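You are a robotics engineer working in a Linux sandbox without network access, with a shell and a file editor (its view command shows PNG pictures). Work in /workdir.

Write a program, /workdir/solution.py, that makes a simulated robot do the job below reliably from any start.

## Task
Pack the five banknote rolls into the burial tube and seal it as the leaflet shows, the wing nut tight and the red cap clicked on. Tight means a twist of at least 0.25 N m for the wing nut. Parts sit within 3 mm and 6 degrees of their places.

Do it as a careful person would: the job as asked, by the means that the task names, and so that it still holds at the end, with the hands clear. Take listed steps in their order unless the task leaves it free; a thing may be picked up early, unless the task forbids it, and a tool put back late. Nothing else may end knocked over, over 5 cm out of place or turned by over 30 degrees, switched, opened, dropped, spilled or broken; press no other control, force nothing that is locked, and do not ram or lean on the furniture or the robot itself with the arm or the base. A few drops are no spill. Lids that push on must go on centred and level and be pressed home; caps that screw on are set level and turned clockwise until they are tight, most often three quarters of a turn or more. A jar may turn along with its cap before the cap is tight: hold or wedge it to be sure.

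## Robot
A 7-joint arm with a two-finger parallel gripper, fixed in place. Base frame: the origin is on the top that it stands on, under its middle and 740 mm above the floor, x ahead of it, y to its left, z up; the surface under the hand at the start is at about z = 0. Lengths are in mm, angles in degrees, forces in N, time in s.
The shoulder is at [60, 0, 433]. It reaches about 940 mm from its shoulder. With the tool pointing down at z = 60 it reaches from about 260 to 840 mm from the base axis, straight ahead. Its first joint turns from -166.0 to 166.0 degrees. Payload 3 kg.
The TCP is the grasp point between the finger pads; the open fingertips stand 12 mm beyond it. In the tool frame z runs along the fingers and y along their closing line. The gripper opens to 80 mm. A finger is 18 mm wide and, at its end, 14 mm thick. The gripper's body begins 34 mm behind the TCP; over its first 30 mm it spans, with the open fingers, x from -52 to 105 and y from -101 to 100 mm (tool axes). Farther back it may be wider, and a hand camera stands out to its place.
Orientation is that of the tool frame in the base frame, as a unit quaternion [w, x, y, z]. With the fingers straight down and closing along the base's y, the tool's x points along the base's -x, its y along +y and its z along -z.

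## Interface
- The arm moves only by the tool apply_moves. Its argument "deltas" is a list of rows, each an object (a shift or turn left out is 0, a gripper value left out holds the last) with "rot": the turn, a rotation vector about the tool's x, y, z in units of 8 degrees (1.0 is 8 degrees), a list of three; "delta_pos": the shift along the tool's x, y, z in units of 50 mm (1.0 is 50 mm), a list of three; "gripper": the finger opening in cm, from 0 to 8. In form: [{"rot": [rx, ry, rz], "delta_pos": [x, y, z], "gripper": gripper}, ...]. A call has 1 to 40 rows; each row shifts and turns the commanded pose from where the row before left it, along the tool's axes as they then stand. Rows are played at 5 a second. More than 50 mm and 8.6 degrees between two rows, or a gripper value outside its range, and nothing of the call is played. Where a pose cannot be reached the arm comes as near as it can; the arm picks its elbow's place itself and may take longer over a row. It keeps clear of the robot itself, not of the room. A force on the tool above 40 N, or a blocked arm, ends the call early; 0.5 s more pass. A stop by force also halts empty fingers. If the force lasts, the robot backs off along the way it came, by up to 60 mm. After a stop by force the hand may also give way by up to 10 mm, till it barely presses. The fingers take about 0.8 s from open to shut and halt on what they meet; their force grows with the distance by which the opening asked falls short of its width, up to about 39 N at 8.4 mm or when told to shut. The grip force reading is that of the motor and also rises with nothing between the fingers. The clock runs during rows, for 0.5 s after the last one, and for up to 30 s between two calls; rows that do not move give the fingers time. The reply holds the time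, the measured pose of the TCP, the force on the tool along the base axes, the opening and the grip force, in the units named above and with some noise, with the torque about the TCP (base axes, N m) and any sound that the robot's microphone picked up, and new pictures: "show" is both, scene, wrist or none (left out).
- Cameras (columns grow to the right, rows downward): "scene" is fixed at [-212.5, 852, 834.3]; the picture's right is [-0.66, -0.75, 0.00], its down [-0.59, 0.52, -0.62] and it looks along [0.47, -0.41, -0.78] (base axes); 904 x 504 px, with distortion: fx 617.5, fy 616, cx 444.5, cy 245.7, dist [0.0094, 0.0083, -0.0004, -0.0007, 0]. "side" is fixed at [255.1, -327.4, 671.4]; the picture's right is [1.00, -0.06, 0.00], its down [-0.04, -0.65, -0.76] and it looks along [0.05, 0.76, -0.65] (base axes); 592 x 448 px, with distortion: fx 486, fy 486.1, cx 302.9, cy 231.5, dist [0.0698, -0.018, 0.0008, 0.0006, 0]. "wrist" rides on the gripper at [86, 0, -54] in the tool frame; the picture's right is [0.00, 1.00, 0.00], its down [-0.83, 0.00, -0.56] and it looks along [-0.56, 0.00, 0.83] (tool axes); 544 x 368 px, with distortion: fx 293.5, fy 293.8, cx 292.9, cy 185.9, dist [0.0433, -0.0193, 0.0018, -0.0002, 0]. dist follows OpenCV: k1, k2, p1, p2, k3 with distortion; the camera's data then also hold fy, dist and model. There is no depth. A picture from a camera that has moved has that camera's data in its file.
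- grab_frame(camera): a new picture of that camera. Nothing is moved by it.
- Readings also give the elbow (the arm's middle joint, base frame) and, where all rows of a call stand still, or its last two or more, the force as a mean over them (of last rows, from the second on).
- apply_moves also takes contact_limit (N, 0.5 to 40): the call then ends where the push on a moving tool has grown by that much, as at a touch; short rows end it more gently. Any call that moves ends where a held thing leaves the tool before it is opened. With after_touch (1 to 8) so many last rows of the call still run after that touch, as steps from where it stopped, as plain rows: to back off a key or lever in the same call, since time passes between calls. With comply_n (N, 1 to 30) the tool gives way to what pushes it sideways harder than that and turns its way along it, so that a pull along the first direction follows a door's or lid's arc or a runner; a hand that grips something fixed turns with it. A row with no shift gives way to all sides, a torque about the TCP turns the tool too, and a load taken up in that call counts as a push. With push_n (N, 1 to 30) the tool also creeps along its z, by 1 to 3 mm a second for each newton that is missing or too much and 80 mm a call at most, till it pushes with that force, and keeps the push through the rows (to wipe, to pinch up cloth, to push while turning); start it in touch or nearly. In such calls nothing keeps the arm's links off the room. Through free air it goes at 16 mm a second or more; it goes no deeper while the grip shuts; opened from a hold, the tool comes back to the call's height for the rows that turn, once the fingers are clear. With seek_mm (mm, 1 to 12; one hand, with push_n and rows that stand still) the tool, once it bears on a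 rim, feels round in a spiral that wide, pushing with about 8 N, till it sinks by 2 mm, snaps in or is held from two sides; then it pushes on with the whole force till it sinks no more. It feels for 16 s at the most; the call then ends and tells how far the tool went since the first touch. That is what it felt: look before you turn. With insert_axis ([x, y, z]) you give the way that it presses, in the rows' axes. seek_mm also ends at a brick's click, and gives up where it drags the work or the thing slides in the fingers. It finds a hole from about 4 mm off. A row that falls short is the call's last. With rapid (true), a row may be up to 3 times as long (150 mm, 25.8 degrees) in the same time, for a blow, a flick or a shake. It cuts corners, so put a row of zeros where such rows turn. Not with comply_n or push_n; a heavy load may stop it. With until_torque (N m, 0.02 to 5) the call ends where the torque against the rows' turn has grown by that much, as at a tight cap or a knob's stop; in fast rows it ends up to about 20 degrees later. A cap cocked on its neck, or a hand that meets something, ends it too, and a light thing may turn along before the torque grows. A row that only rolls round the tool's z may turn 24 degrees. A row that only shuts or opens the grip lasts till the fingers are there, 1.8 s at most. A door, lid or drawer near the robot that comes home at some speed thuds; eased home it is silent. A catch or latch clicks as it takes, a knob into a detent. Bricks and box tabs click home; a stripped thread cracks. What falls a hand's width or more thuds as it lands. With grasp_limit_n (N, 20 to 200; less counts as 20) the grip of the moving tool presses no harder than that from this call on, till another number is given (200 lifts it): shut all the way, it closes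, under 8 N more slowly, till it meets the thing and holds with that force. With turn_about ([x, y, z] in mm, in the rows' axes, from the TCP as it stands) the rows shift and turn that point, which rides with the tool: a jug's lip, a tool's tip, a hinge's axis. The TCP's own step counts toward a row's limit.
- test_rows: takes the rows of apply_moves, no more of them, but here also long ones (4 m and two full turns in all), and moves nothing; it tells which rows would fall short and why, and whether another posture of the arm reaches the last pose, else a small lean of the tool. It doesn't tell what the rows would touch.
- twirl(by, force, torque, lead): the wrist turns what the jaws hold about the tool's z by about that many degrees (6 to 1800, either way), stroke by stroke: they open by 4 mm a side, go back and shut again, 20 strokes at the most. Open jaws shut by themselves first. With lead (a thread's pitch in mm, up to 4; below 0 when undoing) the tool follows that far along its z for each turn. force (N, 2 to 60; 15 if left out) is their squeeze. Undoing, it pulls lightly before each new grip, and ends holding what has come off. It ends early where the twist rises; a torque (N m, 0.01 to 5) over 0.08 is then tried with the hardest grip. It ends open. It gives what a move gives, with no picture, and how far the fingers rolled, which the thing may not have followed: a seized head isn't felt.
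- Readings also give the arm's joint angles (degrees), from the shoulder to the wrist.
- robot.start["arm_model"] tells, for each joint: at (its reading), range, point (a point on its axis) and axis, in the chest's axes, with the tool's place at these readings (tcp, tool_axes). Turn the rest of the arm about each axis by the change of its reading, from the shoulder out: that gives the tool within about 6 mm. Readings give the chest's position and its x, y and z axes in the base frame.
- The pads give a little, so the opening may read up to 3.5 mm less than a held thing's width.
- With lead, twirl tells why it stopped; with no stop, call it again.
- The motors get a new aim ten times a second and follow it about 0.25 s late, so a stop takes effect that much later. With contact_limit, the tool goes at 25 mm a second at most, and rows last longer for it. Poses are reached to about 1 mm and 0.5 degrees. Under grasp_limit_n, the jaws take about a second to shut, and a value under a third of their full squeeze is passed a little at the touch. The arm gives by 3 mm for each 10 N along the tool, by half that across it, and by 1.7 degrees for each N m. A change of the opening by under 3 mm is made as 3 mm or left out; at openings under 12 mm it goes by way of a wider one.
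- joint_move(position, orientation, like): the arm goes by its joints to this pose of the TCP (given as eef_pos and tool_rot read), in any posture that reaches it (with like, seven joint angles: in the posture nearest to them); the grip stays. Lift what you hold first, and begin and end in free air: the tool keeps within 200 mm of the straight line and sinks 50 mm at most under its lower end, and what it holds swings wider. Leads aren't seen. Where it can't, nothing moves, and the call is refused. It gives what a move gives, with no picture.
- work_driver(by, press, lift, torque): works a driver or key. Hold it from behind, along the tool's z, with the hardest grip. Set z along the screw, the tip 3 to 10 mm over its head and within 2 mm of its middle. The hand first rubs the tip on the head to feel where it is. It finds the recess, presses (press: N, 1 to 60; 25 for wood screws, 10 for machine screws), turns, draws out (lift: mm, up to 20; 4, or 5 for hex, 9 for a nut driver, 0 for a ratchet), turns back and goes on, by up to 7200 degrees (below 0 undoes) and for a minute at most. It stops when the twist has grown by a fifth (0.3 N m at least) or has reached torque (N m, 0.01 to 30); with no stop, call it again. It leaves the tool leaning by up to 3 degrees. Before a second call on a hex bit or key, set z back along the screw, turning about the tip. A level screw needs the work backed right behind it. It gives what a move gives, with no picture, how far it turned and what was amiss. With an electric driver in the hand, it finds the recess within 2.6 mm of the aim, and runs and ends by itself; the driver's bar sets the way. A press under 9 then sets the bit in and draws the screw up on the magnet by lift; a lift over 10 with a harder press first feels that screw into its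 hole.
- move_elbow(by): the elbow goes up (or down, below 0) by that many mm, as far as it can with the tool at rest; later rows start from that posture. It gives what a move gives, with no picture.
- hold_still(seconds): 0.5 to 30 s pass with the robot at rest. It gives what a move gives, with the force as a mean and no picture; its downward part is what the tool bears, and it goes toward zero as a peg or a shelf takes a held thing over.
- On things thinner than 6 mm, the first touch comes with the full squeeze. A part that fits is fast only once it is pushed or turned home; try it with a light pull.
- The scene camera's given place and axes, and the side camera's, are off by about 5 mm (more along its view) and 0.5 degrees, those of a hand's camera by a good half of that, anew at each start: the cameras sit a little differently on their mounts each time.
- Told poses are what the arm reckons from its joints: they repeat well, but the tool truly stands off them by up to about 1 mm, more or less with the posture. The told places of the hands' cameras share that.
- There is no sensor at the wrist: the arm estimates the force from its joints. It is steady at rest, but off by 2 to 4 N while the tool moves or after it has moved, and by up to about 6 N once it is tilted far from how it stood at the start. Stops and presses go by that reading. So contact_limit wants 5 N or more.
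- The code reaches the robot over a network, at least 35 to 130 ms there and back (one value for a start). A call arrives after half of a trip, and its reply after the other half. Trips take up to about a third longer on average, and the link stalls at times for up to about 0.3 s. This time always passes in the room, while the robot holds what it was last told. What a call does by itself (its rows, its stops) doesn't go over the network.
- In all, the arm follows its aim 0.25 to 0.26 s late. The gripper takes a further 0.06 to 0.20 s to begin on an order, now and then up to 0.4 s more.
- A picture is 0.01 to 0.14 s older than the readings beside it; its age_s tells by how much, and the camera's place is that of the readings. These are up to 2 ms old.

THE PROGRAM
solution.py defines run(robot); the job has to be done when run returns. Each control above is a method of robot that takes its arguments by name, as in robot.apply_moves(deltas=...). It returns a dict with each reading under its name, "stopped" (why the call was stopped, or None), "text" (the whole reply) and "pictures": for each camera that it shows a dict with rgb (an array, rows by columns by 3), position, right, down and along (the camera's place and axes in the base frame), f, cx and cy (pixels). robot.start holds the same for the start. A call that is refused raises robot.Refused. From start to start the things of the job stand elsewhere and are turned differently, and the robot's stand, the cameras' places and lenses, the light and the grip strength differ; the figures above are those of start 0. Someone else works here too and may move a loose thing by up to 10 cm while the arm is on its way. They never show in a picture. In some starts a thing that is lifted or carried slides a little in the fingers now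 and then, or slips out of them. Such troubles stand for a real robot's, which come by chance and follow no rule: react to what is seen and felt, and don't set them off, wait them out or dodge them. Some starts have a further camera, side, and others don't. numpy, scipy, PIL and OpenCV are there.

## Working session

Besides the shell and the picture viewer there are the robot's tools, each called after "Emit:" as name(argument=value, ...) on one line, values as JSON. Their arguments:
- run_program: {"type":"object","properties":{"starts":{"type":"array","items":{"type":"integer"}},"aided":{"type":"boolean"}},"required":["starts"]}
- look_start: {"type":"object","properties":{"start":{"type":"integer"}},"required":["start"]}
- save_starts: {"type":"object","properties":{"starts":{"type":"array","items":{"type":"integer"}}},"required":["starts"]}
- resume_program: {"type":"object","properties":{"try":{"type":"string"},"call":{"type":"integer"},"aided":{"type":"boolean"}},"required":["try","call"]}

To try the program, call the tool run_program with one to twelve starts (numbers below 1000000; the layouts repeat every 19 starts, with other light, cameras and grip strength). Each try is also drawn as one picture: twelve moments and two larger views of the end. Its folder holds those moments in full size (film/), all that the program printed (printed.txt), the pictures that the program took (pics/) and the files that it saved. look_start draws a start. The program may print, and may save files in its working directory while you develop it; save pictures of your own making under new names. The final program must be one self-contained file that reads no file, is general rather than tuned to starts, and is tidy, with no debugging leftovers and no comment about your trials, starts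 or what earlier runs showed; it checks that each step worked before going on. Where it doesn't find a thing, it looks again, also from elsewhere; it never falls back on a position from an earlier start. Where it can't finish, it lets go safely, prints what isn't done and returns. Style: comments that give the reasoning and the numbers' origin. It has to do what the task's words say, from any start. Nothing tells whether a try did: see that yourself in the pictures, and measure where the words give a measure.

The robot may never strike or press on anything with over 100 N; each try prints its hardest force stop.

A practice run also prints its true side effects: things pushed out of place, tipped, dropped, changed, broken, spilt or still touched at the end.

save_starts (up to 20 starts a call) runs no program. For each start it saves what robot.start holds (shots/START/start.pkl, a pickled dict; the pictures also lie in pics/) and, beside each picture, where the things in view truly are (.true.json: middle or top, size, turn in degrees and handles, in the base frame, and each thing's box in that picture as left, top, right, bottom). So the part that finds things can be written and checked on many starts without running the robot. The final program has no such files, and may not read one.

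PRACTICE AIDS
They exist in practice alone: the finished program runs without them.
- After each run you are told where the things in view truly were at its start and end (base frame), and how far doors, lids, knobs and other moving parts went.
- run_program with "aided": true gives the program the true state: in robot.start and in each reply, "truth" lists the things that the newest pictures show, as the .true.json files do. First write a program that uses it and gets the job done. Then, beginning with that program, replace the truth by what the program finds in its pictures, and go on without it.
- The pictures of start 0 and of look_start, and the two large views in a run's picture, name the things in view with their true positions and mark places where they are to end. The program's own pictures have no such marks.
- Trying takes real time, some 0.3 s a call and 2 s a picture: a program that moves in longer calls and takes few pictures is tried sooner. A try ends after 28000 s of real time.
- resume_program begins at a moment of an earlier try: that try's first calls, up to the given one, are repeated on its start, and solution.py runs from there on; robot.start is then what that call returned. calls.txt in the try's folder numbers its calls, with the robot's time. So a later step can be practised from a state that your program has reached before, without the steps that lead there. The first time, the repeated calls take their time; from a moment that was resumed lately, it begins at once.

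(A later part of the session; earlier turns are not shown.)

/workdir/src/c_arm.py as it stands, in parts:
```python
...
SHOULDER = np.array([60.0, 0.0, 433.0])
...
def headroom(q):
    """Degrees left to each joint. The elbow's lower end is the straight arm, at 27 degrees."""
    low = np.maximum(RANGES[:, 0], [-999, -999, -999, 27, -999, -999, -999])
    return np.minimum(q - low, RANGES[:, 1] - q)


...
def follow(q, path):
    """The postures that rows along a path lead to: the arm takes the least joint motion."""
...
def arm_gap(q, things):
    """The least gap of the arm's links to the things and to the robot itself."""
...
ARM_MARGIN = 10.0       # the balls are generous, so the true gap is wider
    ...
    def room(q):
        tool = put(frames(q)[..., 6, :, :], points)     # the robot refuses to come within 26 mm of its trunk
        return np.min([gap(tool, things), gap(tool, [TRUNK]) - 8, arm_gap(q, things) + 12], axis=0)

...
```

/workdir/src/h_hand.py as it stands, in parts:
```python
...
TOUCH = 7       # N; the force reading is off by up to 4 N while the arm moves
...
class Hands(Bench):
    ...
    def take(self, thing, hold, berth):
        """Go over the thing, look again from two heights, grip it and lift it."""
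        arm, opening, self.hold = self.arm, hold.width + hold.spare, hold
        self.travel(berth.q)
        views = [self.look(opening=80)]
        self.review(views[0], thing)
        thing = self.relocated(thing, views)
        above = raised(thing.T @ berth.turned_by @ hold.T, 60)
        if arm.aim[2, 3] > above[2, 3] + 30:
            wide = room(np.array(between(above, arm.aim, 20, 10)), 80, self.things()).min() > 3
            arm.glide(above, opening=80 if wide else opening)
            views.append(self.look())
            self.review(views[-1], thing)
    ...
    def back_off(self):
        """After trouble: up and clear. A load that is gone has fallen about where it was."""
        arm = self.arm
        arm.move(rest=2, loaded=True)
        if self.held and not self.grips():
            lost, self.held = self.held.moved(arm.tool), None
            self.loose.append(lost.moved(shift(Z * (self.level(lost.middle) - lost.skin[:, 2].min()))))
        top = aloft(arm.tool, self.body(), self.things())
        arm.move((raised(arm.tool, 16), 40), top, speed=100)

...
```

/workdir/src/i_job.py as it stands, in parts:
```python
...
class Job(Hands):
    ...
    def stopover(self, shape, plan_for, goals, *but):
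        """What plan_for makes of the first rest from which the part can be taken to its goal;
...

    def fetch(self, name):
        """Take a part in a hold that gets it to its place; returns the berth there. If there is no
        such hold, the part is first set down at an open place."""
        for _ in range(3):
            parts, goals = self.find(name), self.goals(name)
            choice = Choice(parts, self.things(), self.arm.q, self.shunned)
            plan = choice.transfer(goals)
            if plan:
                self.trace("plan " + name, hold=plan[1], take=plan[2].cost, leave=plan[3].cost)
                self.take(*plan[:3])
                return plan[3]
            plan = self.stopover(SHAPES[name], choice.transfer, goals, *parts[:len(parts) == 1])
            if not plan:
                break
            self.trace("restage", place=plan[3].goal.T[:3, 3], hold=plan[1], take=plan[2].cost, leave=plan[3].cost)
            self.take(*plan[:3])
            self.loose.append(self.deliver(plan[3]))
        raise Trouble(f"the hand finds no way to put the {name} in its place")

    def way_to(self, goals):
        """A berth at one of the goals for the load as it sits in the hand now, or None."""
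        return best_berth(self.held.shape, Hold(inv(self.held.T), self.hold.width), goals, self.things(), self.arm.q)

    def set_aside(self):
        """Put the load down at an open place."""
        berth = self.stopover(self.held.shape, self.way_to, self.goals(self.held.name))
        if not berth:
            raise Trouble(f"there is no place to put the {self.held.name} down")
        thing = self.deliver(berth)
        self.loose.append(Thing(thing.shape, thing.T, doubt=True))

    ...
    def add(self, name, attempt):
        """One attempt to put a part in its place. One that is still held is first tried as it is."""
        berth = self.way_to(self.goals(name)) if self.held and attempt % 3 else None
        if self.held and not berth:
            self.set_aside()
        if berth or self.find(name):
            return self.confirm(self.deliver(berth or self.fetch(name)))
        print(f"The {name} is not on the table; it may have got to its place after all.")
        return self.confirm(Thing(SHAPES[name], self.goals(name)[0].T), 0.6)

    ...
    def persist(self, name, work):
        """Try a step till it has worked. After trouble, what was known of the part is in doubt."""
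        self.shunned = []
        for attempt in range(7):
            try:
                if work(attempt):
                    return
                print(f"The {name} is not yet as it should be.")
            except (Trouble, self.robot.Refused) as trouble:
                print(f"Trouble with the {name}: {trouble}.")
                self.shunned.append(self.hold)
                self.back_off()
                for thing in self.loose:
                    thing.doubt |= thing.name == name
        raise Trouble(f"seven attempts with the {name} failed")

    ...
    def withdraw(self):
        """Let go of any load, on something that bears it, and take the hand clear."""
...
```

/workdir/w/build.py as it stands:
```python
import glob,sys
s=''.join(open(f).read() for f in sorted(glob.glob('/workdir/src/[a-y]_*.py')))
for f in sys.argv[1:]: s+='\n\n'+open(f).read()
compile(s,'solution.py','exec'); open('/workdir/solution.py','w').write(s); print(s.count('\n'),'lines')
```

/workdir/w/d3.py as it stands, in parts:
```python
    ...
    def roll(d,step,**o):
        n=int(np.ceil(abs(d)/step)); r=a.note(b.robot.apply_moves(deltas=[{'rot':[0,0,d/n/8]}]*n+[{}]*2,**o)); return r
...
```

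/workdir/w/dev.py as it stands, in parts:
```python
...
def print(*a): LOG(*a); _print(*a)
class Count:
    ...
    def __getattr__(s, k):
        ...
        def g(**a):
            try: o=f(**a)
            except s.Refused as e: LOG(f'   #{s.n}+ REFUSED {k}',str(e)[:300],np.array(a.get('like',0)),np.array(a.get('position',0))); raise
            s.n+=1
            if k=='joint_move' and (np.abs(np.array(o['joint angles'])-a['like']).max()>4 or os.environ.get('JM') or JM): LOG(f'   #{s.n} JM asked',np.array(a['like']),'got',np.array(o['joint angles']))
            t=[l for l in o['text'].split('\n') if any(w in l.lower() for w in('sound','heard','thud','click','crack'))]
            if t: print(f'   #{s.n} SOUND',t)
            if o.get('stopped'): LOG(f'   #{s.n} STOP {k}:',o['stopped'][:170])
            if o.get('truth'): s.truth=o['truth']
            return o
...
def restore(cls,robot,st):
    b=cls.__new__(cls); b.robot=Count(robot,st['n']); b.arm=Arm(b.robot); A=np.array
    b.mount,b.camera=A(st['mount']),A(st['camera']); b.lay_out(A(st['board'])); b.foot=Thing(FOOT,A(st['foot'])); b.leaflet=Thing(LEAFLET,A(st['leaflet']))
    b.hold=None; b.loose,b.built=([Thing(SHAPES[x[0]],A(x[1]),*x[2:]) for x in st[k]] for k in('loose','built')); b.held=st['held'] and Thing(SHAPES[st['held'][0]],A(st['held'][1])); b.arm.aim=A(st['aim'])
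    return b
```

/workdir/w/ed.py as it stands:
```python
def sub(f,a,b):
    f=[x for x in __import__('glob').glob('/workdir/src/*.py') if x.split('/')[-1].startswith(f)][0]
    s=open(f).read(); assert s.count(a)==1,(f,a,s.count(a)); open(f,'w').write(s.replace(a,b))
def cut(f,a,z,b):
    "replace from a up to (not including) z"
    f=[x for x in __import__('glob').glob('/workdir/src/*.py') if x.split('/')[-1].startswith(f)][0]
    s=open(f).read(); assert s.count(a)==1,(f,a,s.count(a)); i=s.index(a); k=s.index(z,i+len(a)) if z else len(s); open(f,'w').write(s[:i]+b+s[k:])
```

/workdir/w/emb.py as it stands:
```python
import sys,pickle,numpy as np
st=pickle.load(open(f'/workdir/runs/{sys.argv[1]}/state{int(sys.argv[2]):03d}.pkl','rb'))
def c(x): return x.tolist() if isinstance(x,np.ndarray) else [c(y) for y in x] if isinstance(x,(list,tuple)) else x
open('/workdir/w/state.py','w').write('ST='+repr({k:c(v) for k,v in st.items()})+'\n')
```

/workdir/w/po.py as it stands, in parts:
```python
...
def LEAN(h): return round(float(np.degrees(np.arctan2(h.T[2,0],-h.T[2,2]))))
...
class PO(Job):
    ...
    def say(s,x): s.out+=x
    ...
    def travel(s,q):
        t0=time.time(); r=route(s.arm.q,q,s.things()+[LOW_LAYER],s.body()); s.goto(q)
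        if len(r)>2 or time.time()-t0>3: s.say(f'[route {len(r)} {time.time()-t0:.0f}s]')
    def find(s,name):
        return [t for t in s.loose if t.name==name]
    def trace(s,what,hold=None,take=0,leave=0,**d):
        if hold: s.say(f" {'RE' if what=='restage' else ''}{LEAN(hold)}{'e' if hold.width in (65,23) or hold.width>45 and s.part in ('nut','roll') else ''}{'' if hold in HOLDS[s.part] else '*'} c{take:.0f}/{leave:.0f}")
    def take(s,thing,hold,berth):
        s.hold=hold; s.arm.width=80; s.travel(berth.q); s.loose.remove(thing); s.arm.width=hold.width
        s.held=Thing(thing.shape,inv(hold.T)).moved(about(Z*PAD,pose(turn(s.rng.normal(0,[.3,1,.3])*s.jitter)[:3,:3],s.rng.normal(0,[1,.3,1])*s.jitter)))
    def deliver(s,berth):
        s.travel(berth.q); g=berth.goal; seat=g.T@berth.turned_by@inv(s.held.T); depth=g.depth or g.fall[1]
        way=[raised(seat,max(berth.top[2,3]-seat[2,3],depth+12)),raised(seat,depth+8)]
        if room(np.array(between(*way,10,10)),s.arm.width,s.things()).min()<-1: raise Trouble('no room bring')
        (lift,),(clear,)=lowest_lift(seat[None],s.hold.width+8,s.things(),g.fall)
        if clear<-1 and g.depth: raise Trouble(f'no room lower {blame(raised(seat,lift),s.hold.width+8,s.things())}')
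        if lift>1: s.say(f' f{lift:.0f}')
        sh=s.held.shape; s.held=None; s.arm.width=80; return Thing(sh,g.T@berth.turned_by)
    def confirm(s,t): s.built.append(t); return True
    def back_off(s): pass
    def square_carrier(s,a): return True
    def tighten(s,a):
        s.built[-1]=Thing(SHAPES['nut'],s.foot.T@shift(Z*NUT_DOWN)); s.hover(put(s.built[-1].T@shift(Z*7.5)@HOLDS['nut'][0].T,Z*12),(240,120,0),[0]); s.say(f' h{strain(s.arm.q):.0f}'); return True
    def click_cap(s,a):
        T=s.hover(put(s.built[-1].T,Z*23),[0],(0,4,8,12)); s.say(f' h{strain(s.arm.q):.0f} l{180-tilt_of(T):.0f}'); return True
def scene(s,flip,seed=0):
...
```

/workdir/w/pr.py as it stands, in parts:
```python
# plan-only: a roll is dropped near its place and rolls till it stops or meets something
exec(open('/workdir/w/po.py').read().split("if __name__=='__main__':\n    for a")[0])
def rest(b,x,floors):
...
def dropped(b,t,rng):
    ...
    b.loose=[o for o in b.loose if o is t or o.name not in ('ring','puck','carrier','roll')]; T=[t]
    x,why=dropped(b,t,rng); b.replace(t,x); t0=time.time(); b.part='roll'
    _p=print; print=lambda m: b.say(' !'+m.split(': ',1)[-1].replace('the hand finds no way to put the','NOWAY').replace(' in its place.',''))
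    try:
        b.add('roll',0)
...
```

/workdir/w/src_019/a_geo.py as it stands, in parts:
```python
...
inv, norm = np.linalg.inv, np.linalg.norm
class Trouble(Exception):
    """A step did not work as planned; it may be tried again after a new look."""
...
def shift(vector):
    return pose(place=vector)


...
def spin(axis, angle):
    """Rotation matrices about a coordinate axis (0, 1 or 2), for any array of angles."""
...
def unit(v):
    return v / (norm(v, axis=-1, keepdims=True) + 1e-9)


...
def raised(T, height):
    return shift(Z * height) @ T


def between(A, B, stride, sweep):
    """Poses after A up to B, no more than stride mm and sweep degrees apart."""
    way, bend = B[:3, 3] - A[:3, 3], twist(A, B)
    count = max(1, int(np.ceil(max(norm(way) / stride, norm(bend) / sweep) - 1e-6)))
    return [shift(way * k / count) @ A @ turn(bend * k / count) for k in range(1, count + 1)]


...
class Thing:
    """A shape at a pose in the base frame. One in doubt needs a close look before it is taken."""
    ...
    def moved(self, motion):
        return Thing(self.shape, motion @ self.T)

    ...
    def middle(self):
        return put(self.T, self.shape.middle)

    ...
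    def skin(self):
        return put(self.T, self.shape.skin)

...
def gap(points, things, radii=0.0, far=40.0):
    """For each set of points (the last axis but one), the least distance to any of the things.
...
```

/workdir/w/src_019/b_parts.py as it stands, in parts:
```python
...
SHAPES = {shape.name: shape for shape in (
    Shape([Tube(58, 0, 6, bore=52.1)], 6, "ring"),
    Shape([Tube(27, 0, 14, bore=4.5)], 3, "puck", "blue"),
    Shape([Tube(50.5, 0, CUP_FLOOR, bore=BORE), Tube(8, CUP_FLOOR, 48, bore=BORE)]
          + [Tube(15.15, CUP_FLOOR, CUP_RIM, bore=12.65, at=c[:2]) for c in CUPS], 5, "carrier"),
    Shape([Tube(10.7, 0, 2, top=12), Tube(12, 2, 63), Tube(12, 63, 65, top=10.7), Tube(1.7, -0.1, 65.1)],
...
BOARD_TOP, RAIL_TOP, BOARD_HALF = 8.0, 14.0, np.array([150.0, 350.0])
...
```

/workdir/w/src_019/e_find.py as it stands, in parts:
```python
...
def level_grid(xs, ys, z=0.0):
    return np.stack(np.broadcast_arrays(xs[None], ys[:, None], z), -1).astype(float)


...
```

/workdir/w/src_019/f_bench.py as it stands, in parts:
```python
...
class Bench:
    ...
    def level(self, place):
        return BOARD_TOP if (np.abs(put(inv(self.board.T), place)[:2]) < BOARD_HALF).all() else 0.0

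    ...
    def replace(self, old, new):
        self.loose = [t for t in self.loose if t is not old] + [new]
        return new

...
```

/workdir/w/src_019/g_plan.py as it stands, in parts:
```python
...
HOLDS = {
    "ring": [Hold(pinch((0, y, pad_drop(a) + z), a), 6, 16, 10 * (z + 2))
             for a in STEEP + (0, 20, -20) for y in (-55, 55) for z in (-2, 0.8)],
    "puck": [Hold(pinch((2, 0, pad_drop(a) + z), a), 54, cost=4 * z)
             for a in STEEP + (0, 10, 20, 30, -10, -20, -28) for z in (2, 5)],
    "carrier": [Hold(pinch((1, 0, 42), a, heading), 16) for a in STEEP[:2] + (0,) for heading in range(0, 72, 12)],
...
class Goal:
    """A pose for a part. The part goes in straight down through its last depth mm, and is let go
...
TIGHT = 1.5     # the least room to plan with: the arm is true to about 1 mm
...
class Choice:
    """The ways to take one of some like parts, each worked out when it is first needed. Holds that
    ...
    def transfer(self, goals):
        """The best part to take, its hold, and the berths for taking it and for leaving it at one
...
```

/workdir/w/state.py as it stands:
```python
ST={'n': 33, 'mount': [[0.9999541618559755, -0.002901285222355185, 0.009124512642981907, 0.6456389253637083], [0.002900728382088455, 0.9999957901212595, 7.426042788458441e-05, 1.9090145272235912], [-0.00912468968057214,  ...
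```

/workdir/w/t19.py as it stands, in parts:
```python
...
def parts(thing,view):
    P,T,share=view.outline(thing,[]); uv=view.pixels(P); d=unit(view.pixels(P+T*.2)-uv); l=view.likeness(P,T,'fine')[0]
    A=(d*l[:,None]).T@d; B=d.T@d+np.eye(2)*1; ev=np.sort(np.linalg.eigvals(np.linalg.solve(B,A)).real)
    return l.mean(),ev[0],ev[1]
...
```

```bash
cd /workdir && grep -n "Trouble" runs/023_start95/log.txt | head -2; grep -B6 -A8 "not where it was" runs/023_start95/log.txt | cut -c1-190; echo; grep -B12 -A16 "does not go down" runs/023_start98/log.txt | cut -c1-200; grep -h "REFUSED\|JM" runs/023*/log.txt | cut -c1-200
```

```text
132:Trouble with the roll: the roll is not where it was.
137:Trouble with the roll: the hand finds no way to put the roll in its place.
#164 346s stack None d[ 0.   0.6 -0.5] r[-0.4  0.1 -0.3] 
#164 346s placed roll d[ 0.4 -0.1 -0.2] r[ 0.2  0.3 -0.3] E[-1.4 -0.  -0.7] t0/0 merit=0.49 sights=0.81 free=0.48 dz=3.27 tilt=3.24
== roll at call 164
#164 346s restage p[395.7 389.  215. ] w80.0 g0.0 F[ 0.  -0.7  0.1] place=[235.3 353.3  19.9] take=19.99 leave=70.7 lean=-103 w=24.0
#167 358s relocated roll d[-0.6 -0.6  0. ] r[-0.  -0.   0.1] E[-1.1 -3.2 -0.1] t90/90 merit=0.36 sights=1.0
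#169 360s relocated roll d[-0. -0.  0.] r[-0.  -0.  -0.1] E[ 49.9 -77.3  -0.1] t90/90 merit=0.0 sights=1.0
Trouble with the roll: the roll is not where it was.
#174 368s examined roll d[-50.  76.   0.] r[-0.   0.  20.2] E[-0.1 -1.2 -0.1] t90/90 merit=0.41
#174 368s ends roll d[0. 0. 0.] r[0. 0. 0.] E[-0.1 -1.2 -0.1] t90/90 clear=6.946922302246094
#177 375s examined roll d[-50.   76.2   0. ] r[ 0.  -0.1 20.2] E[-0.1 -1.  -0.1] t90/90 merit=0.39
#177 375s ends roll d[0. 0. 0.] r[0. 0. 0.] E[-0.1 -1.  -0.1] t90/90 clear=18.359804153442383
Trouble with the roll: the hand finds no way to put the roll in its place.
   #180 JM asked [  80.2   75.2   -1.8   46.2  -11.4   35.5 -152. ] got [  78.6   75.2    1.3   46.1  -15.5   35.8 -150.3]
#181 386s examined roll d[-0.  -0.4 -0. ] r[-0.1  0.1 -0. ] E[-0.1 -1.4 -0.1] t90/90 merit=0.46
#181 386s ends roll d[0. 0. 0.] r[0. 0. 0.] E[-0.1 -1.4 -0.1] t90/90 clear=6.578956604003906

#201 423s in hand roll d[ 0.1 -0.2  0.3] r[-0.  -0.1 -0. ] E[ 3.2 -0.   2. ] t0/1 merit=0.43
#201 423s stack None d[-1.8  0.   0.6] r[0. 0. 0.] 
#201 423s cups carrier d[0. 0. 0.] r[-0.   0.  -0.1] E[-0.3 -0.   0.2] t0/0 like=0.41 sights=0.62 off=-0.58
#201 423s stack None d[-1.8  0.   0.6] r[0.  0.  0.1] 
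   #203 STOP apply_moves: stopped in row 3: the force on the tool changed by as much as was asked; the commanded pose now lies on the row's line, as far along as the tool got
#203 425s lowered p[392.6  49.7 130.3] w22.7 g21.5 F[4.1 0.4 0.7] off[ 0.2  0.3 19.4] lift=0.0
#204 442s felt p[395.1  49.3 128.2] w22.7 g22.3 F[4.7 1.3 8.4] off[ 2.7 -0.1 17.3] 
   #205 STOP apply_moves: stopped in row 3: the force on the tool changed by as much as was asked; the commanded pose now lies on the row's line, as far along as the tool got
#205 443s lowered p[394.7  49.8 128. ] w22.7 g21.6 F[3.9 1.2 1.5] off[-0.4  0.5 17.1] lift=0.0
#206 460s felt p[394.6  51.1 126.2] w22.7 g21.8 F[ 4.5 -1.6  4.8] off[-0.5  1.8 15.3] 
   #207 STOP apply_moves: stopped in row 3: the force on the tool changed by as much as was asked; the commanded pose now lies on the row's line, as far along as the tool got
#207 462s lowered p[394.3  51.3 126.3] w22.7 g22.0 F[4.6 0.4 0.2] off[-0.3  0.2 15.4] lift=0.0
Trouble with the roll: the roll does not go down to its place.
   #210 JM asked [   6.7    4.6   -0.6  138.8    4.3   76.7 -175.7] got [   0.5    4.5    5.7  138.9    3.8   76.6 -175.4]
#211 467s in hand roll d[-8.3  0.3  3.7] r[-0.1 11.9  0. ] E[-0.  -0.1  1.3] t12/14 merit=0.39
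#211 467s stack None d[-1.9  0.4  0.7] r[ 0.1 -0.   0.8] 
#211 467s stack None d[-1.9  0.4  0.7] r[ 0.1 -0.   0.8] 
#213 470s in hand roll d[ 0.2 -0.2 -0.1] r[0.3 0.2 0. ] E[ 0.9 -0.4  0.5] t1/2 merit=0.43
#213 470s stack None d[-1.2  0.3  0.2] r[-0.1 -0.1 -0.1] 
#213 470s cups carrier d[-1.2 -0.2  0. ] r[-0.  -0.   1.5] E[-0.9  0.1 -0.2] t0/0 like=0.27 sights=0.59 off=0.95
#213 470s stack None d[-1.   0.3  0.4] r[-0.  -0.  -0.1] 
   #215 STOP apply_moves: stopped in row 12: the force on the tool changed by as much as was asked; the commanded pose now lies on the row's line, as far along as the tool got
#215 475s lowered p[395.3  50.8 111.7] w22.7 g21.6 F[3.4 1.3 2. ] off[0.7 0.1 1.1] lift=0.0
#217 476s stack None d[-1.3  0.2  0.2] r[ 0.  -0.  -0.1] 
#217 476s cups carrier d[-0.3  0.1  0. ] r[ 0.   0.  -0.3] E[-1.3  0.1 -0.2] t0/0 like=0.37 sights=0.6 off=0.63
#220 481s stack None d[-0.6  0.   0.2] r[-0.  -0.  -0.2] 
#220 481s placed roll d[-1.   0.1  0.8] r[-0.1  0.2 -0.2] E[ 0.  -0.8  0.1] t0/0 merit=0.51 sights=0.71 free=0.5 dz=0.74 tilt=1.06
== roll at call 220
#222 487s stack None d[ 0.3  0.2 -0.2] r[ 0.   0.2 -0. ] 
   #3 JM asked [-115.8   -1.6   42.2  135.   -15.1   77.1  -21.5] got [-104.4   -1.3   30.8  134.9  -15.4   77.3  -21.3]
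   #13 JM asked [-53.9 -11.6   2.2 157.7  -2.6  55.8  -5. ] got [-49.6 -11.4  -2.3 157.6  -3.6  55.8  -4.2]
   #44+ REFUSED joint_move it found no way there; nothing moved [-95.4  17.1  -4.7 156.4   7.1  -3.3   3.2] [ -30.4 -409.6  150.4]
   #45+ REFUSED joint_move it found no way there; nothing moved [-95.4  17.1  -4.7 156.4   7.1  -3.3   3.2] [ -30.4 -409.6  150.4]
   #46 JM asked [-93.4  17.   11.9 156.5  42.4 -10.    8.2] got [-96.   17.6  15.7 155.3  49.9 -10.4   1.5]
   #128 JM asked [-38.2   5.3   2.1 141.7  27.2  51.2  36.9] got [-44.2   5.3   8.3 141.6  26.   51.1  37.8]
   #196 JM asked [-101.2   10.5   -1.1  144.1   -0.5   37.4   -1.9] got [-96.   10.5  -6.1 144.2   1.1  37.1  -3.1]
   #204 JM asked [-52.2 -11.7   0.6 157.2  -1.5  46.4  -5.6] got [-88.9   6.1  -3.7 146.9  -0.2  38.8  -3.1]
   #219 JM asked [-54.    1.9   1.1 141.2   1.3  70.9   1.2] got [-58.9   1.7   6.2 141.3   1.1  70.9   1.1]
   #240 JM asked [-39.7   7.6   0.2 125.6  -3.1  89.7  -3.3] got [-43.9   7.6   4.6 125.7  -3.7  89.7  -2.9]
   #272 JM asked [-107.7   18.4   -3.9  133.2    0.5   47.2   15. ] got [-103.5   18.5   -8.   133.4    2.6   47.1   13.5]
   #273 JM asked [-108.7   17.6   -0.3  148.9    8.8   13.7   77.5] got [-103.8   17.7   -4.2  148.9   13.8   13.9   73.8]
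   #332 JM asked [-113.5  -44.2   77.2  167.    65.3   48.4 -136.4] got [-111.4  -39.3   74.5  167.5   61.1   44.1 -133.6]
   #438 JM asked [-109.9  -52.5   70.   166.7   61.6   58.  -185.1] got [-106.8  -46.8   66.4  167.4   57.1   53.  -182.2]
   #34 JM asked [ 33.4  -4.1  -1.6 161.8   1.9  60.1  -0.1] got [ 27.6  -4.    4.5 161.8   2.3  60.1  -0.2]
   #53 JM asked [ 40.8   4.    0.4 147.   -1.6  70.9  -1.4] got [ 30.4   4.   10.7 147.1  -2.3  70.7  -0.6]
   #226 JM asked [  8.8  -2.4  -1.3 153.8   3.3  48.4   4.8] got [  3.7  -2.5   3.8 153.9   3.7  48.3   4.3]
   #350 JM asked [   7.9    9.5   -1.5  139.6    5.1   80.8 -176.9] got [   3.3    9.5    2.9  139.5    4.8   80.9 -176.4]
   #78 JM asked [  56.4   -1.8   -1.   153.4   -4.2   16.4 -170.5] got [  51.5   -1.8    4.   153.5   -3.6   16.3 -171.1]
   #89 JM asked [  73.2   50.6   -1.    80.4    0.3   37.1 -177.6] got [  70.4   50.6    2.6   80.5   -4.1   37.  -175.1]
   #98 JM asked [ 53.    4.9  -5.1 138.7  17.3  42.3  54.6] got [ 58.    4.9 -10.  138.7  17.6  42.4  54.3]
   #169 JM asked [ 11.8  20.1  44.7 161.1   0.1  -4.2 -97.6] got [ 11.2  20.2  43.8 161.1  -5.9  -4.1 -93. ]
   #408 JM asked [  27.6   -0.3   -2.4  161.3  -13.4   40.7 -146.7] got [  16.6   -0.3    8.6  161.2  -13.    40.7 -147.4]
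   #419+ REFUSED joint_move it found no way there; nothing moved [-55.   77.6  67.9 157.4 -11.   -2.5  86.1] [355.7 352.7 242.4]
   #419+ REFUSED joint_move it found no way there; nothing moved [-61.2  50.6  52.5 161.9 -61.1  -4.2  51.1] [355.3 217.3 179. ]
   #434 JM asked [ 22.2   0.6  31.4 132.7   7.2  54.8  34. ] got [ 17.    0.7  36.4 132.6   7.3  55.   33.7]
   #13 JM asked [ 62.3   2.5 -20.6 141.7  18.9  54.3  28. ] got [ 45.5   2.3  -3.8 141.9  18.2  53.9  28.5]
   #15 JM asked [ 59.9   2.7  -9.  141.3 -16.4  54.6 -27.5] got [ 48.1   2.7   2.6 141.2 -16.9  54.7 -27.2]
   #46 JM asked [ 72.2   7.5   0.9 154.1 -38.2  42.4   4.6] got [ 65.9   7.7   7.  153.9 -39.3  43.    5.2]
   #89 JM asked [ 46.5  -8.3   8.9 136.9  -9.5  51.  -76.9] got [ 50.7  -8.3   4.8 136.9 -10.3  51.3 -76.2]
   #121 JM asked [  57.9   52.1   -0.5   77.5    1.4   38.4 -183.4] got [  55.5   52.2    2.7   77.4   -2.6   38.6 -181.3]
   #293 JM asked [  26.1   -0.3   20.   153.6    0.2   26.7 -134. ] got [  37.2   -0.2    8.9  153.5    0.1   26.6 -133.9]
   #379 JM asked [  -6.1   10.9   -1.7  157.7   -2.8   21.3 -185. ] got [ -11.    10.9    2.6  157.6   -4.8   21.6 -183.5]
   #7 JM asked [ 12.6  -6.2  13.2 140.6  15.6  77.4  17.5] got [  8.5  -6.5  17.1 140.6  16.   77.5  17. ]
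   #53 JM asked [ 28.8   0.2   3.2 152.4   0.3  69.3  -0.5] got [ 18.3   0.   13.8 152.6   0.2  69.   -0.3]
   #168 JM asked [  10.3    3.1   13.3  127.2  -15.6   95.4 -108.9] got [  15.8    3.2    7.7  127.   -15.4   95.6 -109.1]
   #175 JM asked [-61.1  13.3  -0.2 139.8  -0.8  60.9  -0.7] got [-56.5  13.3  -4.6 139.9   0.2  60.9  -1.4]
   #183 JM asked [ -0.2  -1.1   2.5 145.1  -4.3  69.8  -4.8] got [ -9.8  -0.9  12.3 144.9  -4.2  70.1  -4.8]
   #194 JM asked [-12.5   3.1  17.2 146.   -7.2  64.8  -5. ] got [ -7.8   3.2  12.5 145.8  -7.1  65.   -5.2]
   #245 JM asked [ -1.2  -3.   -1.3 154.6   3.4  48.3   4.8] got [ -7.7  -3.2   5.3 154.7   4.1  48.3   4.3]
   #277 JM asked [ -56.2  -48.5   75.6  170.4   67.9   51.5 -134.3] got [ -54.3  -44.1   72.9  170.8   64.3   47.5 -132.3]
   #3 JM asked [-63.5  -6.1   1.3 140.4  -9.5  78.6 -12.5] got [-69.2  -6.4   7.2 140.7  -9.2  78.2 -12.7]
   #7 JM asked [ -3.    1.4 -11.6 131.8  17.1  77.6  22. ] got [-15.2   1.4   0.7 131.8  16.8  77.4  22.1]
   #34 JM asked [ -8.   -0.1   1.  162.6 -21.9  62.9  -8.8] got [-12.7  -0.1   5.8 162.7 -22.   62.7  -9.1]
   #119 JM asked [-31.1  -4.2  -1.8 141.5   5.4  65.8   9.9] got [-25.5  -4.2  -7.4 141.4   4.9  65.9  10.2]
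   #158 JM asked [ -35.    -1.7   -3.7  152.3   12.4   41.4 -153.8] got [ -26.8   -1.9  -12.   152.5   12.3   41.3 -153.6]
   #185 JM asked [ -2.    0.9   1.2 145.5   2.9  67.6   3.4] got [  4.1   0.9  -4.8 145.4   3.   67.6   3.3]
   #186 JM asked [-39.8   1.6   0.2 141.7   8.4  70.    8.8] got [-15.6   1.8 -24.  141.7   9.2  70.1   8. ]
   #261 JM asked [-111.4    4.4    2.3  155.9   -8.5   38.6  -18.6] got [-106.9    4.4   -2.2  155.9   -7.5   38.6  -19.6]
   #282 JM asked [ -94.7  -42.1   76.3  166.9   63.6   46.6 -137.1] got [ -92.4  -37.5   73.4  167.4   59.5   42.5 -134.3]
   #3 JM asked [-20.6  -3.1  -9.8 137.4 -17.4  76.6 -21.5] got [-30.6  -3.3   0.2 137.5 -16.8  76.2 -22. ]
   #34 JM asked [  6.7   3.5  23.1 156.4 -23.5  68.3 -14.3] got [ 16.    3.3  14.1 156.5 -23.2  68.1 -14.7]
   #99 JM asked [-26.3 -27.1  -7.1 165.8  28.1  63.7  39.5] got [ -1.6  -2.9  -7.9 143.6  14.1  70.5  16.5]
   #145+ REFUSED joint_move it found no way there; nothing moved [ 16.6   9.7   0.1 141.6 -29.5  86.4 -15.4] [362.5 -12.7 261.1]
   #228 JM asked [-14.8   3.9   7.8 144.8  -4.8  65.2  -3.5] got [ -8.7   3.9   1.6 144.8  -4.2  65.2  -4.2]
   #230 JM asked [-35.   13.4  -1.8 131.7  -4.4  77.7  -4.3] got [-30.8  13.2  -5.9 132.   -3.5  77.4  -5. ]
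   #238 JM asked [-19.    6.5  -1.2 127.   -0.1  89.4  -0.3] got [-23.7   6.7   3.5 126.8  -0.3  89.6   0.2]
   #254 JM asked [-54.6  -6.5   1.6 157.8   3.9  53.5   4. ] got [-48.3  -6.5  -4.9 157.9   3.2  53.5   4.5]
   #256 JM asked [-41.   -3.8   0.6 162.5   5.4  20.7 104.5] got [-46.   -3.8   5.7 162.6   5.7  20.6 104.3]
   #324 JM asked [ -68.3  -50.7   77.6  169.2   69.5   53.8 -135.2] got [ -66.6  -45.9   75.2  169.7   66.1   49.3 -133.4]
   #432 JM asked [-66.7 -61.9  71.9 168.6  66.7  65.9   5.1] got [-64.9 -57.8  70.1 169.1  64.2  62.    6.7]
   #13 JM asked [ 50.3  11.9  -0.9 128.7  20.3  55.8  35.5] got [ 46.2  11.9   3.4 128.8  19.1  55.6  36.4]
   #100 JM asked [ 52.7   4.8  -4.6 138.8  17.2  42.4  54.4] got [ 57.1   4.9  -9.1 138.7  17.7  42.7  53.9]
   #180 JM asked [  80.2   75.2   -1.8   46.2  -11.4   35.5 -152. ] got [  78.6   75.2    1.3   46.1  -15.5   35.8 -150.3]
   #202 JM asked [  80.2   74.4   -2.    47.7  -11.3   34.8 -152. ] got [  78.2   74.5    1.7   47.6  -16.3   35.1 -150.2]
   #209 JM asked [  80.2   75.1   -1.8   46.4  -11.4   35.5 -152. ] got [  78.4   75.1    1.6   46.3  -15.6   35.6 -150.9]
   #116 JM asked [  24.2   -2.5    4.2  164.    -4.6   40.9 -140.1] got [  13.7   -2.4   14.8  163.9   -3.8   40.9 -140.9]
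   #120 JM asked [  -1.4   27.2  -20.7  152.3    4.8  -20.6 -158. ] got [   1.2   27.7  -24.4  152.4   -0.6  -20.6 -152.9]
   #145 JM asked [  -1.3   27.2  -20.7  152.4    4.9  -20.7 -158. ] got [   1.7   27.8  -25.1  152.5   -1.6  -20.7 -152.1]
   #156 JM asked [ -2.2  12.5  41.7 164.9 124.4 -10.  -45.1] got [ -4.9  12.6  45.4 165.9 120.2 -10.3 -40.3]
   #163+ REFUSED joint_move it found no way there; nothing moved [-10.5  12.2  18.2 152.7  40.   48.4 -36.7] [358.8 118.6 167.7]
   #191 JM asked [-46.7   4.9   3.5 131.9  -0.7  43.4 -31.4] got [-42.2   4.9  -1.  131.9  -0.2  43.6 -31.4]
   #198 JM asked [ -97.9   17.4  -10.8  145.3  129.5   14.7 -145.2] got [ -93.6   17.7  -14.8  145.6  129.4   15.6 -144.1]
   #239 JM asked [-124.9   14.1    3.4  153.2  130.7   39.2   25.4] got [-120.4   14.    -0.7  153.4  130.6   39.6   26.6]
   #246+ REFUSED joint_move it found no way there; nothing moved [ -76.4    6.    -0.3  136.7   32.1   75.1 -124.7] [ 238.6 -345.5  281.8]
   #248 JM asked [ -76.4    6.    -0.3  136.7   32.1   75.1 -124.7] got [ -82.4    6.1    5.7  136.7   31.6   74.9 -124.2]
   #273 JM asked [-95.2   3.2   2.9 143.8  -4.   33.  -89. ] got [-87.9   3.3  -4.4 143.7  -2.9  33.1 -89.8]
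   #348 JM asked [-69.4  -0.7  11.1 151.2  -4.7  44.2  -9.6] got [-73.4  -0.8  15.2 151.3  -4.7  44.   -9.6]
   #44+ REFUSED joint_move it found no way there; nothing moved [-53.    9.2  -4.  156.8   1.6   4.    1.5] [ 288.7 -361.   190.4]
   #44+ REFUSED joint_move it found no way there; nothing moved [-51.7  11.9  30.8 159.4  72.1 -11.4  11.2] [ 359.7 -219.7  179.5]
   #72 JM asked [ -8.1  -1.    5.9 149.    4.8  73.9   3.5] got [-12.7  -1.1  10.6 149.    5.   73.8   3.3]
   #188 JM asked [-66.7   6.9   3.3 155.8 133.5  33.4  16.8] got [-61.9   6.9  -1.5 155.9 132.9  34.   17.6]
   #197 JM asked [ -21.3    2.8   -0.1  142.    29.5   73.6 -132.4] got [ -30.1    3.     8.6  142.    29.3   73.5 -132.2]
   #198 JM asked [  -6.9    6.2    0.8  138.3   -4.6   78.4 -183.9] got [ -12.4    6.2    6.3  138.4   -5.1   78.4 -183.3]
   #209 JM asked [ -19.6   -0.4   -1.8  161.3   29.3   27.4 -138.5] got [ -15.4   -0.6   -6.3  161.4   29.4   27.3 -138.5]
   #222 JM asked [-19.3   6.4  -1.  127.3  -0.1  89.4  -0.4] got [-25.4   6.2   5.3 127.5  -0.5  89.2   0. ]
   #294 JM asked [ -68.1  -50.9   77.6  169.4   69.7   53.9 -135.3] got [ -66.4  -46.3   75.3  169.8   66.5   49.6 -133.6]
   #45+ REFUSED joint_move it found no way there; nothing moved [-24.2  16.3 -13.8 158.7   0.1  -3.8  22.7] [ 369.2 -261.5  150.4]
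   #45+ REFUSED joint_move it found no way there; nothing moved [ 10.5  12.5 -45.5 158.4 -68.8  -9.4  -7.7] [ 416.6 -151.4  186.3]
   #183 JM asked [  0.6   0.9  -2.9 134.1   3.3  54.9  70.9] got [ 17.    1.  -19.3 134.1   3.7  55.   70.7]
   #210 JM asked [   6.7    4.6   -0.6  138.8    4.3   76.7 -175.7] got [   0.5    4.5    5.7  138.9    3.8   76.6 -175.4]
   #272 JM asked [  9.2  -2.3  -1.8 153.7   3.3  48.5   4.8] got [ -1.3  -2.3   8.9 153.7   4.1  48.5   4.1]
   #297+ REFUSED joint_move it found no way there; nothing moved [ -23.5   21.4    2.6  138.4   39.7  101.2 -166.5] [353.7  40.6 266. ]
   #310 JM asked [ -44.2  -41.    71.7  170.4   62.2   44.8 -161.3] got [ -41.6  -36.9   68.1  171.    58.5   41.  -159.1]
   #7 JM asked [ 14.5  -5.2  10.8 139.5  15.   77.5  17.5] got [  8.1  -5.5  17.  139.7  15.4  77.4  16.9]
   #43+ REFUSED joint_move it found no way there; nothing moved [ -59.4   11.7    0.5  155.5    0.2   22.8 -179.1] [ 247.2 -308.6  150.4]
   #43+ REFUSED joint_move it found no way there; nothing moved [ -15.7   11.   -40.2  157.4  -66.6    3.4 -111.2] [ 308.8 -293.1  176.5]
   #70 JM asked [ 24.6   0.9   6.  151.8   2.6  69.7   1.8] got [ 12.6   0.9  18.1 151.9   2.3  69.8   1.9]
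   #196 JM asked [-59.5   3.7   0.7 154.5   0.4  33.8   0.8] got [-54.8   3.7  -3.9 154.6   0.6  33.7   1. ]
   #215 JM asked [  8.4   3.5  -8.4 145.5   0.5  65.   -0.5] got [  0.    3.5   0.  145.4  -0.1  65.2   0.1]
   #225 JM asked [-16.2   4.1   1.4 130.3   3.5  88.4   3.7] got [-20.3   4.2   5.5 130.3   3.4  88.6   3.9]
   #266 JM asked [ -0.4  -3.   -2.  154.6   3.4  48.3   4.9] got [ -7.7  -3.1   5.5 154.6   3.9  48.6   4.6]
   #303 JM asked [ -56.1  -48.    75.6  170.4   67.8   51.  -164.1] got [ -54.2  -43.2   72.7  170.9   64.3   46.7 -162.3]
```

```bash
cd /workdir && export OMP_NUM_THREADS=1 OPENBLAS_NUM_THREADS=1 && cp -r src w/src_023 && sed -i 's/\.max()>4 or os.environ/.max()>30 or os.environ/' w/dev.py && python3 - <<'E'
exec(open('w/ed.py').read())
sub('i','''    def fetch(self, name):
        """Take a part in a hold that gets it to its place; returns the berth there. If there is no
        such hold, the part is first set down at an open place."""
        for _ in range(3):''','''    def pulls(self, roll):
        """The level moves, of up to 12 cm, that are free for the arm, the held pipe and a roll in it."""
        arm, things = self.arm, self.things(roll)
        pipe, fixed = self.held.moved(arm.aim), self.things(roll, self.table, self.board)
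        for heading in range(0, 360, 15):
            ways = np.outer(np.arange(10, 121, 10), spin(2, heading) @ X)
            tools = np.array([shift(way) @ arm.aim for way in ways])
            trail = follow(arm.q[None], tools)[0, 1:]
            free = ((gap(pipe.skin + ways[:, None], fixed) > 2) & (room(tools, arm.width, things) > TIGHT)
                    & (gap(roll.skin + 3 * Z + ways[:, None], things) > 1)
                    & (arm_gap(trail, things) > ARM_MARGIN) & (headroom(trail).min(1) > 0))
            yield from ways[np.logical_and.accumulate(free)]

    def rake(self, roll):
        """Draw a roll that is beyond the fingers' reach toward the robot, with the pipe held over
        it like a beaker. The pipe's rim keeps 3 mm above the board, which is under a roll's middle."""
        arm, pipes = self.arm, self.find("pipe")
        offsets = level_grid(*[np.arange(-21, 22, 7.0)] * 2, BOARD_TOP + 3).reshape(-1, 3)
        over = [Thing(SHAPES["pipe"], shift(roll.middle * [1, 1, 0] + offset)) for offset in offsets]
        goals = [Goal(pipe.T) for pipe in over if gap(roll.skin, [pipe]) > 6
                 and gap(pipe.skin, self.things(self.table, self.board)) > 4]
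        plan = Choice(pipes, self.things(), arm.q).transfer(goals)
        if not plan:
            raise Trouble("a roll is beyond the hand's reach")
        pipe, berth = plan[0], plan[3]
        self.trace("rake", hold=plan[1], take=plan[2].cost, leave=plan[3].cost)
        self.take(*plan[:3])
        self.travel(berth.q)
        seat = self.aim_load(berth)
        arm.glide(raised(seat, berth.top[2, 3] - seat[2, 3]))
        arm.glide(seat, speed=25, contact_limit=TOUCH)
        way = min(self.pulls(roll), key=lambda way: norm(roll.middle + way - SHOULDER), default=0 * Z)
        arm.glide(shift(way) @ seat, shift(way - 4 * unit(way)) @ seat, speed=20, contact_limit=TOUCH)
        self.trace("raked", way=way)
        self.replace(roll, Thing(roll.shape, shift(way) @ roll.T, doubt=True))
        arm.glide(raised(arm.aim, berth.top[2, 3] - seat[2, 3]), speed=60)
        self.set_aside(Goal(pipe.T, fall=(0, 8)))

    def fetch(self, name):
        """Take a part in a hold that gets it to its place; returns the berth there. If there is no
        such hold, the part is first set down at an open place."""
        for _ in range(4):''')
sub('i','''            if not plan:
                break
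            self.trace("restage", place=plan[3].goal.T[:3, 3], hold=plan[1], take=plan[2].cost, leave=plan[3].cost)
            self.take(*plan[:3])
            self.loose.append(self.deliver(plan[3]))
''','''            if plan:
                self.trace("restage", place=plan[3].goal.T[:3, 3], hold=plan[1], take=plan[2].cost, leave=plan[3].cost)
                self.take(*plan[:3])
                self.loose.append(self.deliver(plan[3]))
            elif name == "roll" and parts:
                self.rake(parts[0])
            else:
                break
''')
sub('i','''    def set_aside(self):
        """Put the load down at an open place."""
        berth = self.stopover(''','''    def set_aside(self, *rather):
        """Put the load down at one of these goals, or else at an open place."""
        berth = self.way_to(rather) or self.stopover(''')
sub('i','''        berth = self.way_to(self.goals(name)) if self.held and attempt % 3 else None
''','''        berth = self.way_to(self.goals(name)) if self.held and self.held.name == name and attempt % 3 else None
''')
sub('h','''            self.loose.append(lost.moved(shift(Z * (self.level(lost.middle) - lost.skin[:, 2].min()))))
''','''            self.loose.append(Thing(lost.shape, raised(lost.T, self.level(lost.middle) - lost.skin[:, 2].min()), doubt=True))
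''')
sub('h','''        arm, opening, self.hold = self.arm, hold.width + hold.spare, hold
        self.travel(berth.q)
''','''        arm, opening, self.hold = self.arm, hold.width + hold.spare, hold
        self.travel(berth.q)
''')
sub('i','''                for thing in self.loose:
                    thing.doubt |= thing.name == name
''','''                for thing in self.loose:
                    thing.doubt |= thing.name == name or self.hold in HOLDS[thing.name]
''')
E
cat >> w/po.py <<'E'
E
python3 - <<'E'
s=open('/workdir/w/po.py').read()
s=s.replace("    def back_off(s): pass\n","""    def back_off(s): pass
    def aim_load(s,berth):
        A=s.arm
        def glide(*T,**k): A.q=follow(A.q[None],[x for a,e in zip((A.aim,)+T,T) for x in between(a,e,10,8)])[0,-1]; A.aim=A.tool=T[-1]
        A.glide=glide; return berth.goal.T@berth.turned_by@inv(s.held.T)
""").replace("        if hold: s.say(","        if what=='raked': s.say(f' RAKE{d[\"way\"].round()}')\n        if what=='rake': s.say(f' rake{LEAN(hold)} c{leave:.0f}'); return\n        if hold: s.say(")
open('/workdir/w/po.py','w').write(s)
s=open('/workdir/w/pr.py').read()
s=s.replace("    x,why=dropped(b,t,rng); b.replace(t,x); ","""    x,why=dropped(b,t,rng)
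    if os.environ.get('HARD') and not (norm(x.middle-SHOULDER)>900 or gap(x.skin,[b.leaflet,b.walls],far=80)<70): continue
    b.replace(t,x); """)
open('/workdir/w/pr.py','w').write(s)
E
export HARD=1; (timeout 400 python3 w/pr.py 1 14 > w/o1.txt 2>&1 &); timeout 400 python3 w/pr.py 2 14 > w/o2.txt 2>&1; sleep 5; cat w/o1.txt w/o2.txt | wc -l; cat w/o1.txt w/o2.txt | grep -v "^[0-9]* [ft]" | head; cat w/o1.txt w/o2.txt | grep "FAIL\|CRASH\|!\|RAKE" | cut -c1-200
```

```text
68
12 free [256. 295.  12.] r727 h87 []  rake0 c14[route 3 0s] RAKE[-68. -18.   0.] -43 c27/35 T30
0 free [-35. 425.  12.] r953 h-10 []  rake38 c26 RAKE[-69. -40.   0.] RE133e* c18/25 -43 c28/44 T36
0 touch [-283.  605.   12.] r1090 h-175 [['WALLS']]  FAIL a roll is beyond the hand T4
7 free [311. 301.  12.] r996 h97 []  FAIL a roll is beyond the hand T5
0 free [216. 484.  12.] r1088 h-61 []  FAIL a roll is beyond the hand T8
1 touch [258. 228.  12.] r693 h-169 [['LEAFLET']]  FAIL a roll is beyond the hand T4
7 free [209. 273.  12.] r921 h-113 ['roll']  rake0 c24 RAKE[-9. -5.  0.] rake0 c23 RAKE[-7. -7.  0.] FAIL a roll is beyond the hand T32
4 touch [130. 589.  12.] r822 h-44 [['WALLS']]  FAIL a roll is beyond the hand T5
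2 touch [111. 600.  12.] r785 h165 [['WALLS']]  FAIL a roll is beyond the hand T5
0 free [ 39. 499.  12.] r1036 h130 []  FAIL a roll is beyond the hand T9
7 free [234. 330.  12.] r976 h-88 []  rake38 c26 RAKE[-30. -52.   0.] rake38 c24 RAKE[-10.  -3.   0.] RE-43e* c51/25 -43 c22/44 T44
16 touch [339. 259.  12.] r759 h60 [['WALLS']]  FAIL a roll is beyond the hand T4
17 touch [284. 242.  12.] r746 h-132 [['LEAFLET']]  FAIL a roll is beyond the hand T5
8 free [285. 321.  12.] r926 h-85 []  rake0 c26 RAKE[-78. -45.   0.] RE-90* c100/33 -52 c13/41 T27
11 touch [211. 240.  12.] r674 h-140 [['LEAFLET']]  FAIL a roll is beyond the hand T4
17 touch [206. 231.  12.] r686 h-17 [['LEAFLET']]  FAIL a roll is beyond the hand T5
1 free [244. 252.  12.] r687 h-134 []  FAIL a roll is beyond the hand T5
7 touch [ 73. 383.  12.] r949 h-62 []  rake0 c28 RAKE[-116.   31.    0.] -52 c58/54 T26
0 free [-52. 419.  12.] r944 h-155 []  rake0 c27 RAKE[-116.  -31.    0.] 62 c33/34 T28
7 free [176. 421.  12.] r1020 h-32 []  FAIL a roll is beyond the hand T10
```

```bash
cd /workdir && export OMP_NUM_THREADS=1 OPENBLAS_NUM_THREADS=1 && python3 - <<'E'
exec(open('w/ed.py').read())
sub('i','''        goals = [Goal(pipe.T) for pipe in over if gap(roll.skin, [pipe]) > 6
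                 and gap(pipe.skin, self.things(self.table, self.board)) > 4]
''','''        goals = [Goal(pipe.T, cost=norm(pipe.middle - SHOULDER) / 2) for pipe in over
                 if gap(roll.skin, [pipe]) > 6 and gap(pipe.skin, self.things(self.table, self.board)) > 4]
''')
E
cat > w/r1.py <<'E'
def run(robot):
    b=restore(Job,robot,ST); b.arm.aim=b.arm.tool; b.robot.n=CALL
    steps=list(b.steps()); k=len(b.built); k+=(k>8)+(k>12)
    for t in b.loose: t.doubt|=t.name==steps[k][1]
    try:
        for step in steps[k:k+COUNT]: b.persist(*step[1:])
    except Trouble as e: print('STOP',e)
    b.withdraw()
E
python3 w/emb.py 023_start95 164; echo "CALL=177; COUNT=3" >> w/state.py; python3 w/build.py w/dev.py w/state.py w/r1.py; ls runs/020_start83/state*; grep -n -m3 Trouble runs/020_start83/log.txt; grep -m3 -A3 "Trouble" runs/020_start83/log.txt | cut -c1-150
```

```text
2228 lines
runs/020_start83/state033.pkl
runs/020_start83/state066.pkl
runs/020_start83/state083.pkl
runs/020_start83/state103.pkl
runs/020_start83/state125.pkl
runs/020_start83/state171.pkl
runs/020_start83/state210.pkl
18:Trouble with the puck: the puck is not between the fingers.
91:Trouble with the roll: the hand did not arrive (stopped in row 7: the held thing left the tool; the commanded pose is now the measured one).
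154:Trouble with the roll: the hand finds no way to put the roll in its place.
Trouble with the puck: the puck is not between the fingers.
#46 112s examined puck d[-19.5 -86.2  -0. ] r[-0.  0. -0.] E[ 0.2 -0.2  0. ] t0/0 merit=0.48
#48 115s examined puck d[-19.3 -86.3   0. ] r[-0.  0. -0.] E[ 0.4 -0.3  0. ] t0/0 merit=0.54
#48 115s plan puck p[186.8 361.8 147.5] w68.1 g0.0 F[-1.  -0.4 -0.4] take=16.19 leave=36.59 lean=43 w=54.0
--
Trouble with the roll: the hand did not arrive (stopped in row 7: the held thing left the tool; the commanded pose is now the measured one).
#137 280s examined roll d[ 0.1  0.2 -0. ] r[   0.    0. -180.] E[ 0.3 -0.5 -0.1] t90/90 merit=0.46
#137 280s ends roll d[0. 0. 0.] r[0. 0. 0.] E[ 0.3 -0.5 -0.1] t90/90 clear=12.080735206604004
#139 284s examined roll d[-0.2  0.2 -0. ] r[-0.  0.  0.] E[-0.  -0.4 -0.1] t90/90 merit=0.42
--
Trouble with the roll: the hand finds no way to put the roll in its place.
#214 435s examined roll d[-0.  -0.2 -0. ] r[-0.1  0.3 -0.2] E[-0.  -0.7 -0.1] t90/90 merit=0.44
#214 435s ends roll d[0. 0. 0.] r[0. 0. 0.] E[-0.  -0.7 -0.1] t90/90 clear=6.591642379760742
#217 443s examined roll d[ 0.2  0.  -0. ] r[-0.   0.  -0.4] E[ 0.2 -0.5 -0.1] t90/90 merit=0.41
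```

Emit:
resume_program(try="023_start95", call=177, aided=true)

```text
start 95: the program ran to its end; ended at 574 s after 94 calls; force stops 0; side effects: none; picture: runs/024_start95/film.png
truly, at the start (base frame, mm): seal ring middle [388.0, 560.0, 17.0], turned -90.0 degrees; drying puck middle [218.0, 470.0, 15.0], turned -90.0 degrees; roll carrier middle [240.0, 570.0, 32.0], turned -90.0 degrees; orange banknote roll middle [397.0, 734.0, 41.0], turned 163.0 degrees; orange banknote roll middle [265.0, 740.0, 41.0], turned 0.0 degrees; orange banknote roll middle [318.0, 695.0, 41.0], turned -90.0 degrees; orange banknote roll middle [293.0, 787.0, 12.0], turned -174.0 degrees; orange banknote roll middle [123.0, 728.0, 12.0], turned -90.0 degrees; drain pipe middle [388.0, 240.0, 63.0], turned -90.0 degrees; tube lid middle [240.0, 225.0, 24.0], turned -90.0 degrees; sealing washer middle [393.0, 69.0, 13.0], turned -176.0 degrees; wing nut middle [322.0, 56.0, 19.0], turned -107.0 degrees; rod cap middle [450.0, 111.0, 16.0], turned -165.0 degrees; burial tube leaflet middle [583.0, 400.0, 133.0], turned -90.0 degrees; tube foot middle [348.0, 400.0, 101.0], turned -90.0 degrees; green parts board middle [318.0, 400.0, 8.0], turned -90.0 degrees
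truly, at the end (base frame, mm): seal ring middle [348.0, 400.0, 21.0], turned -90.0 degrees; drying puck middle [348.0, 400.0, 39.0], turned -110.0 degrees; roll carrier middle [347.0, 400.0, 70.0], turned -90.0 degrees; orange banknote roll middle [320.0, 421.0, 83.0], turned -49.0 degrees; orange banknote roll middle [359.0, 367.0, 83.0], turned 89.0 degrees; orange banknote roll middle [320.0, 379.0, 83.0], turned 108.0 degrees; orange banknote roll middle [358.0, 432.0, 83.0], turned 34.0 degrees; orange banknote roll middle [383.0, 399.0, 83.0], turned 45.0 degrees; drain pipe middle [347.0, 400.0, 79.0], turned -123.0 degrees; tube lid middle [240.0, 225.0, 24.0], turned -90.0 degrees; sealing washer middle [393.0, 69.0, 13.0], turned -176.0 degrees; wing nut middle [322.0, 56.0, 19.0], turned -107.0 degrees; rod cap middle [450.0, 110.0, 15.0], turned -75.0 degrees; tube foot middle [348.0, 400.0, 101.0], turned -90.0 degrees; burial tube leaflet middle [583.0, 400.0, 133.0], turned -90.0 degrees; green parts board middle [318.0, 400.0, 8.0], turned -90.0 degrees
   #201 SOUND ['heard: thud']
```

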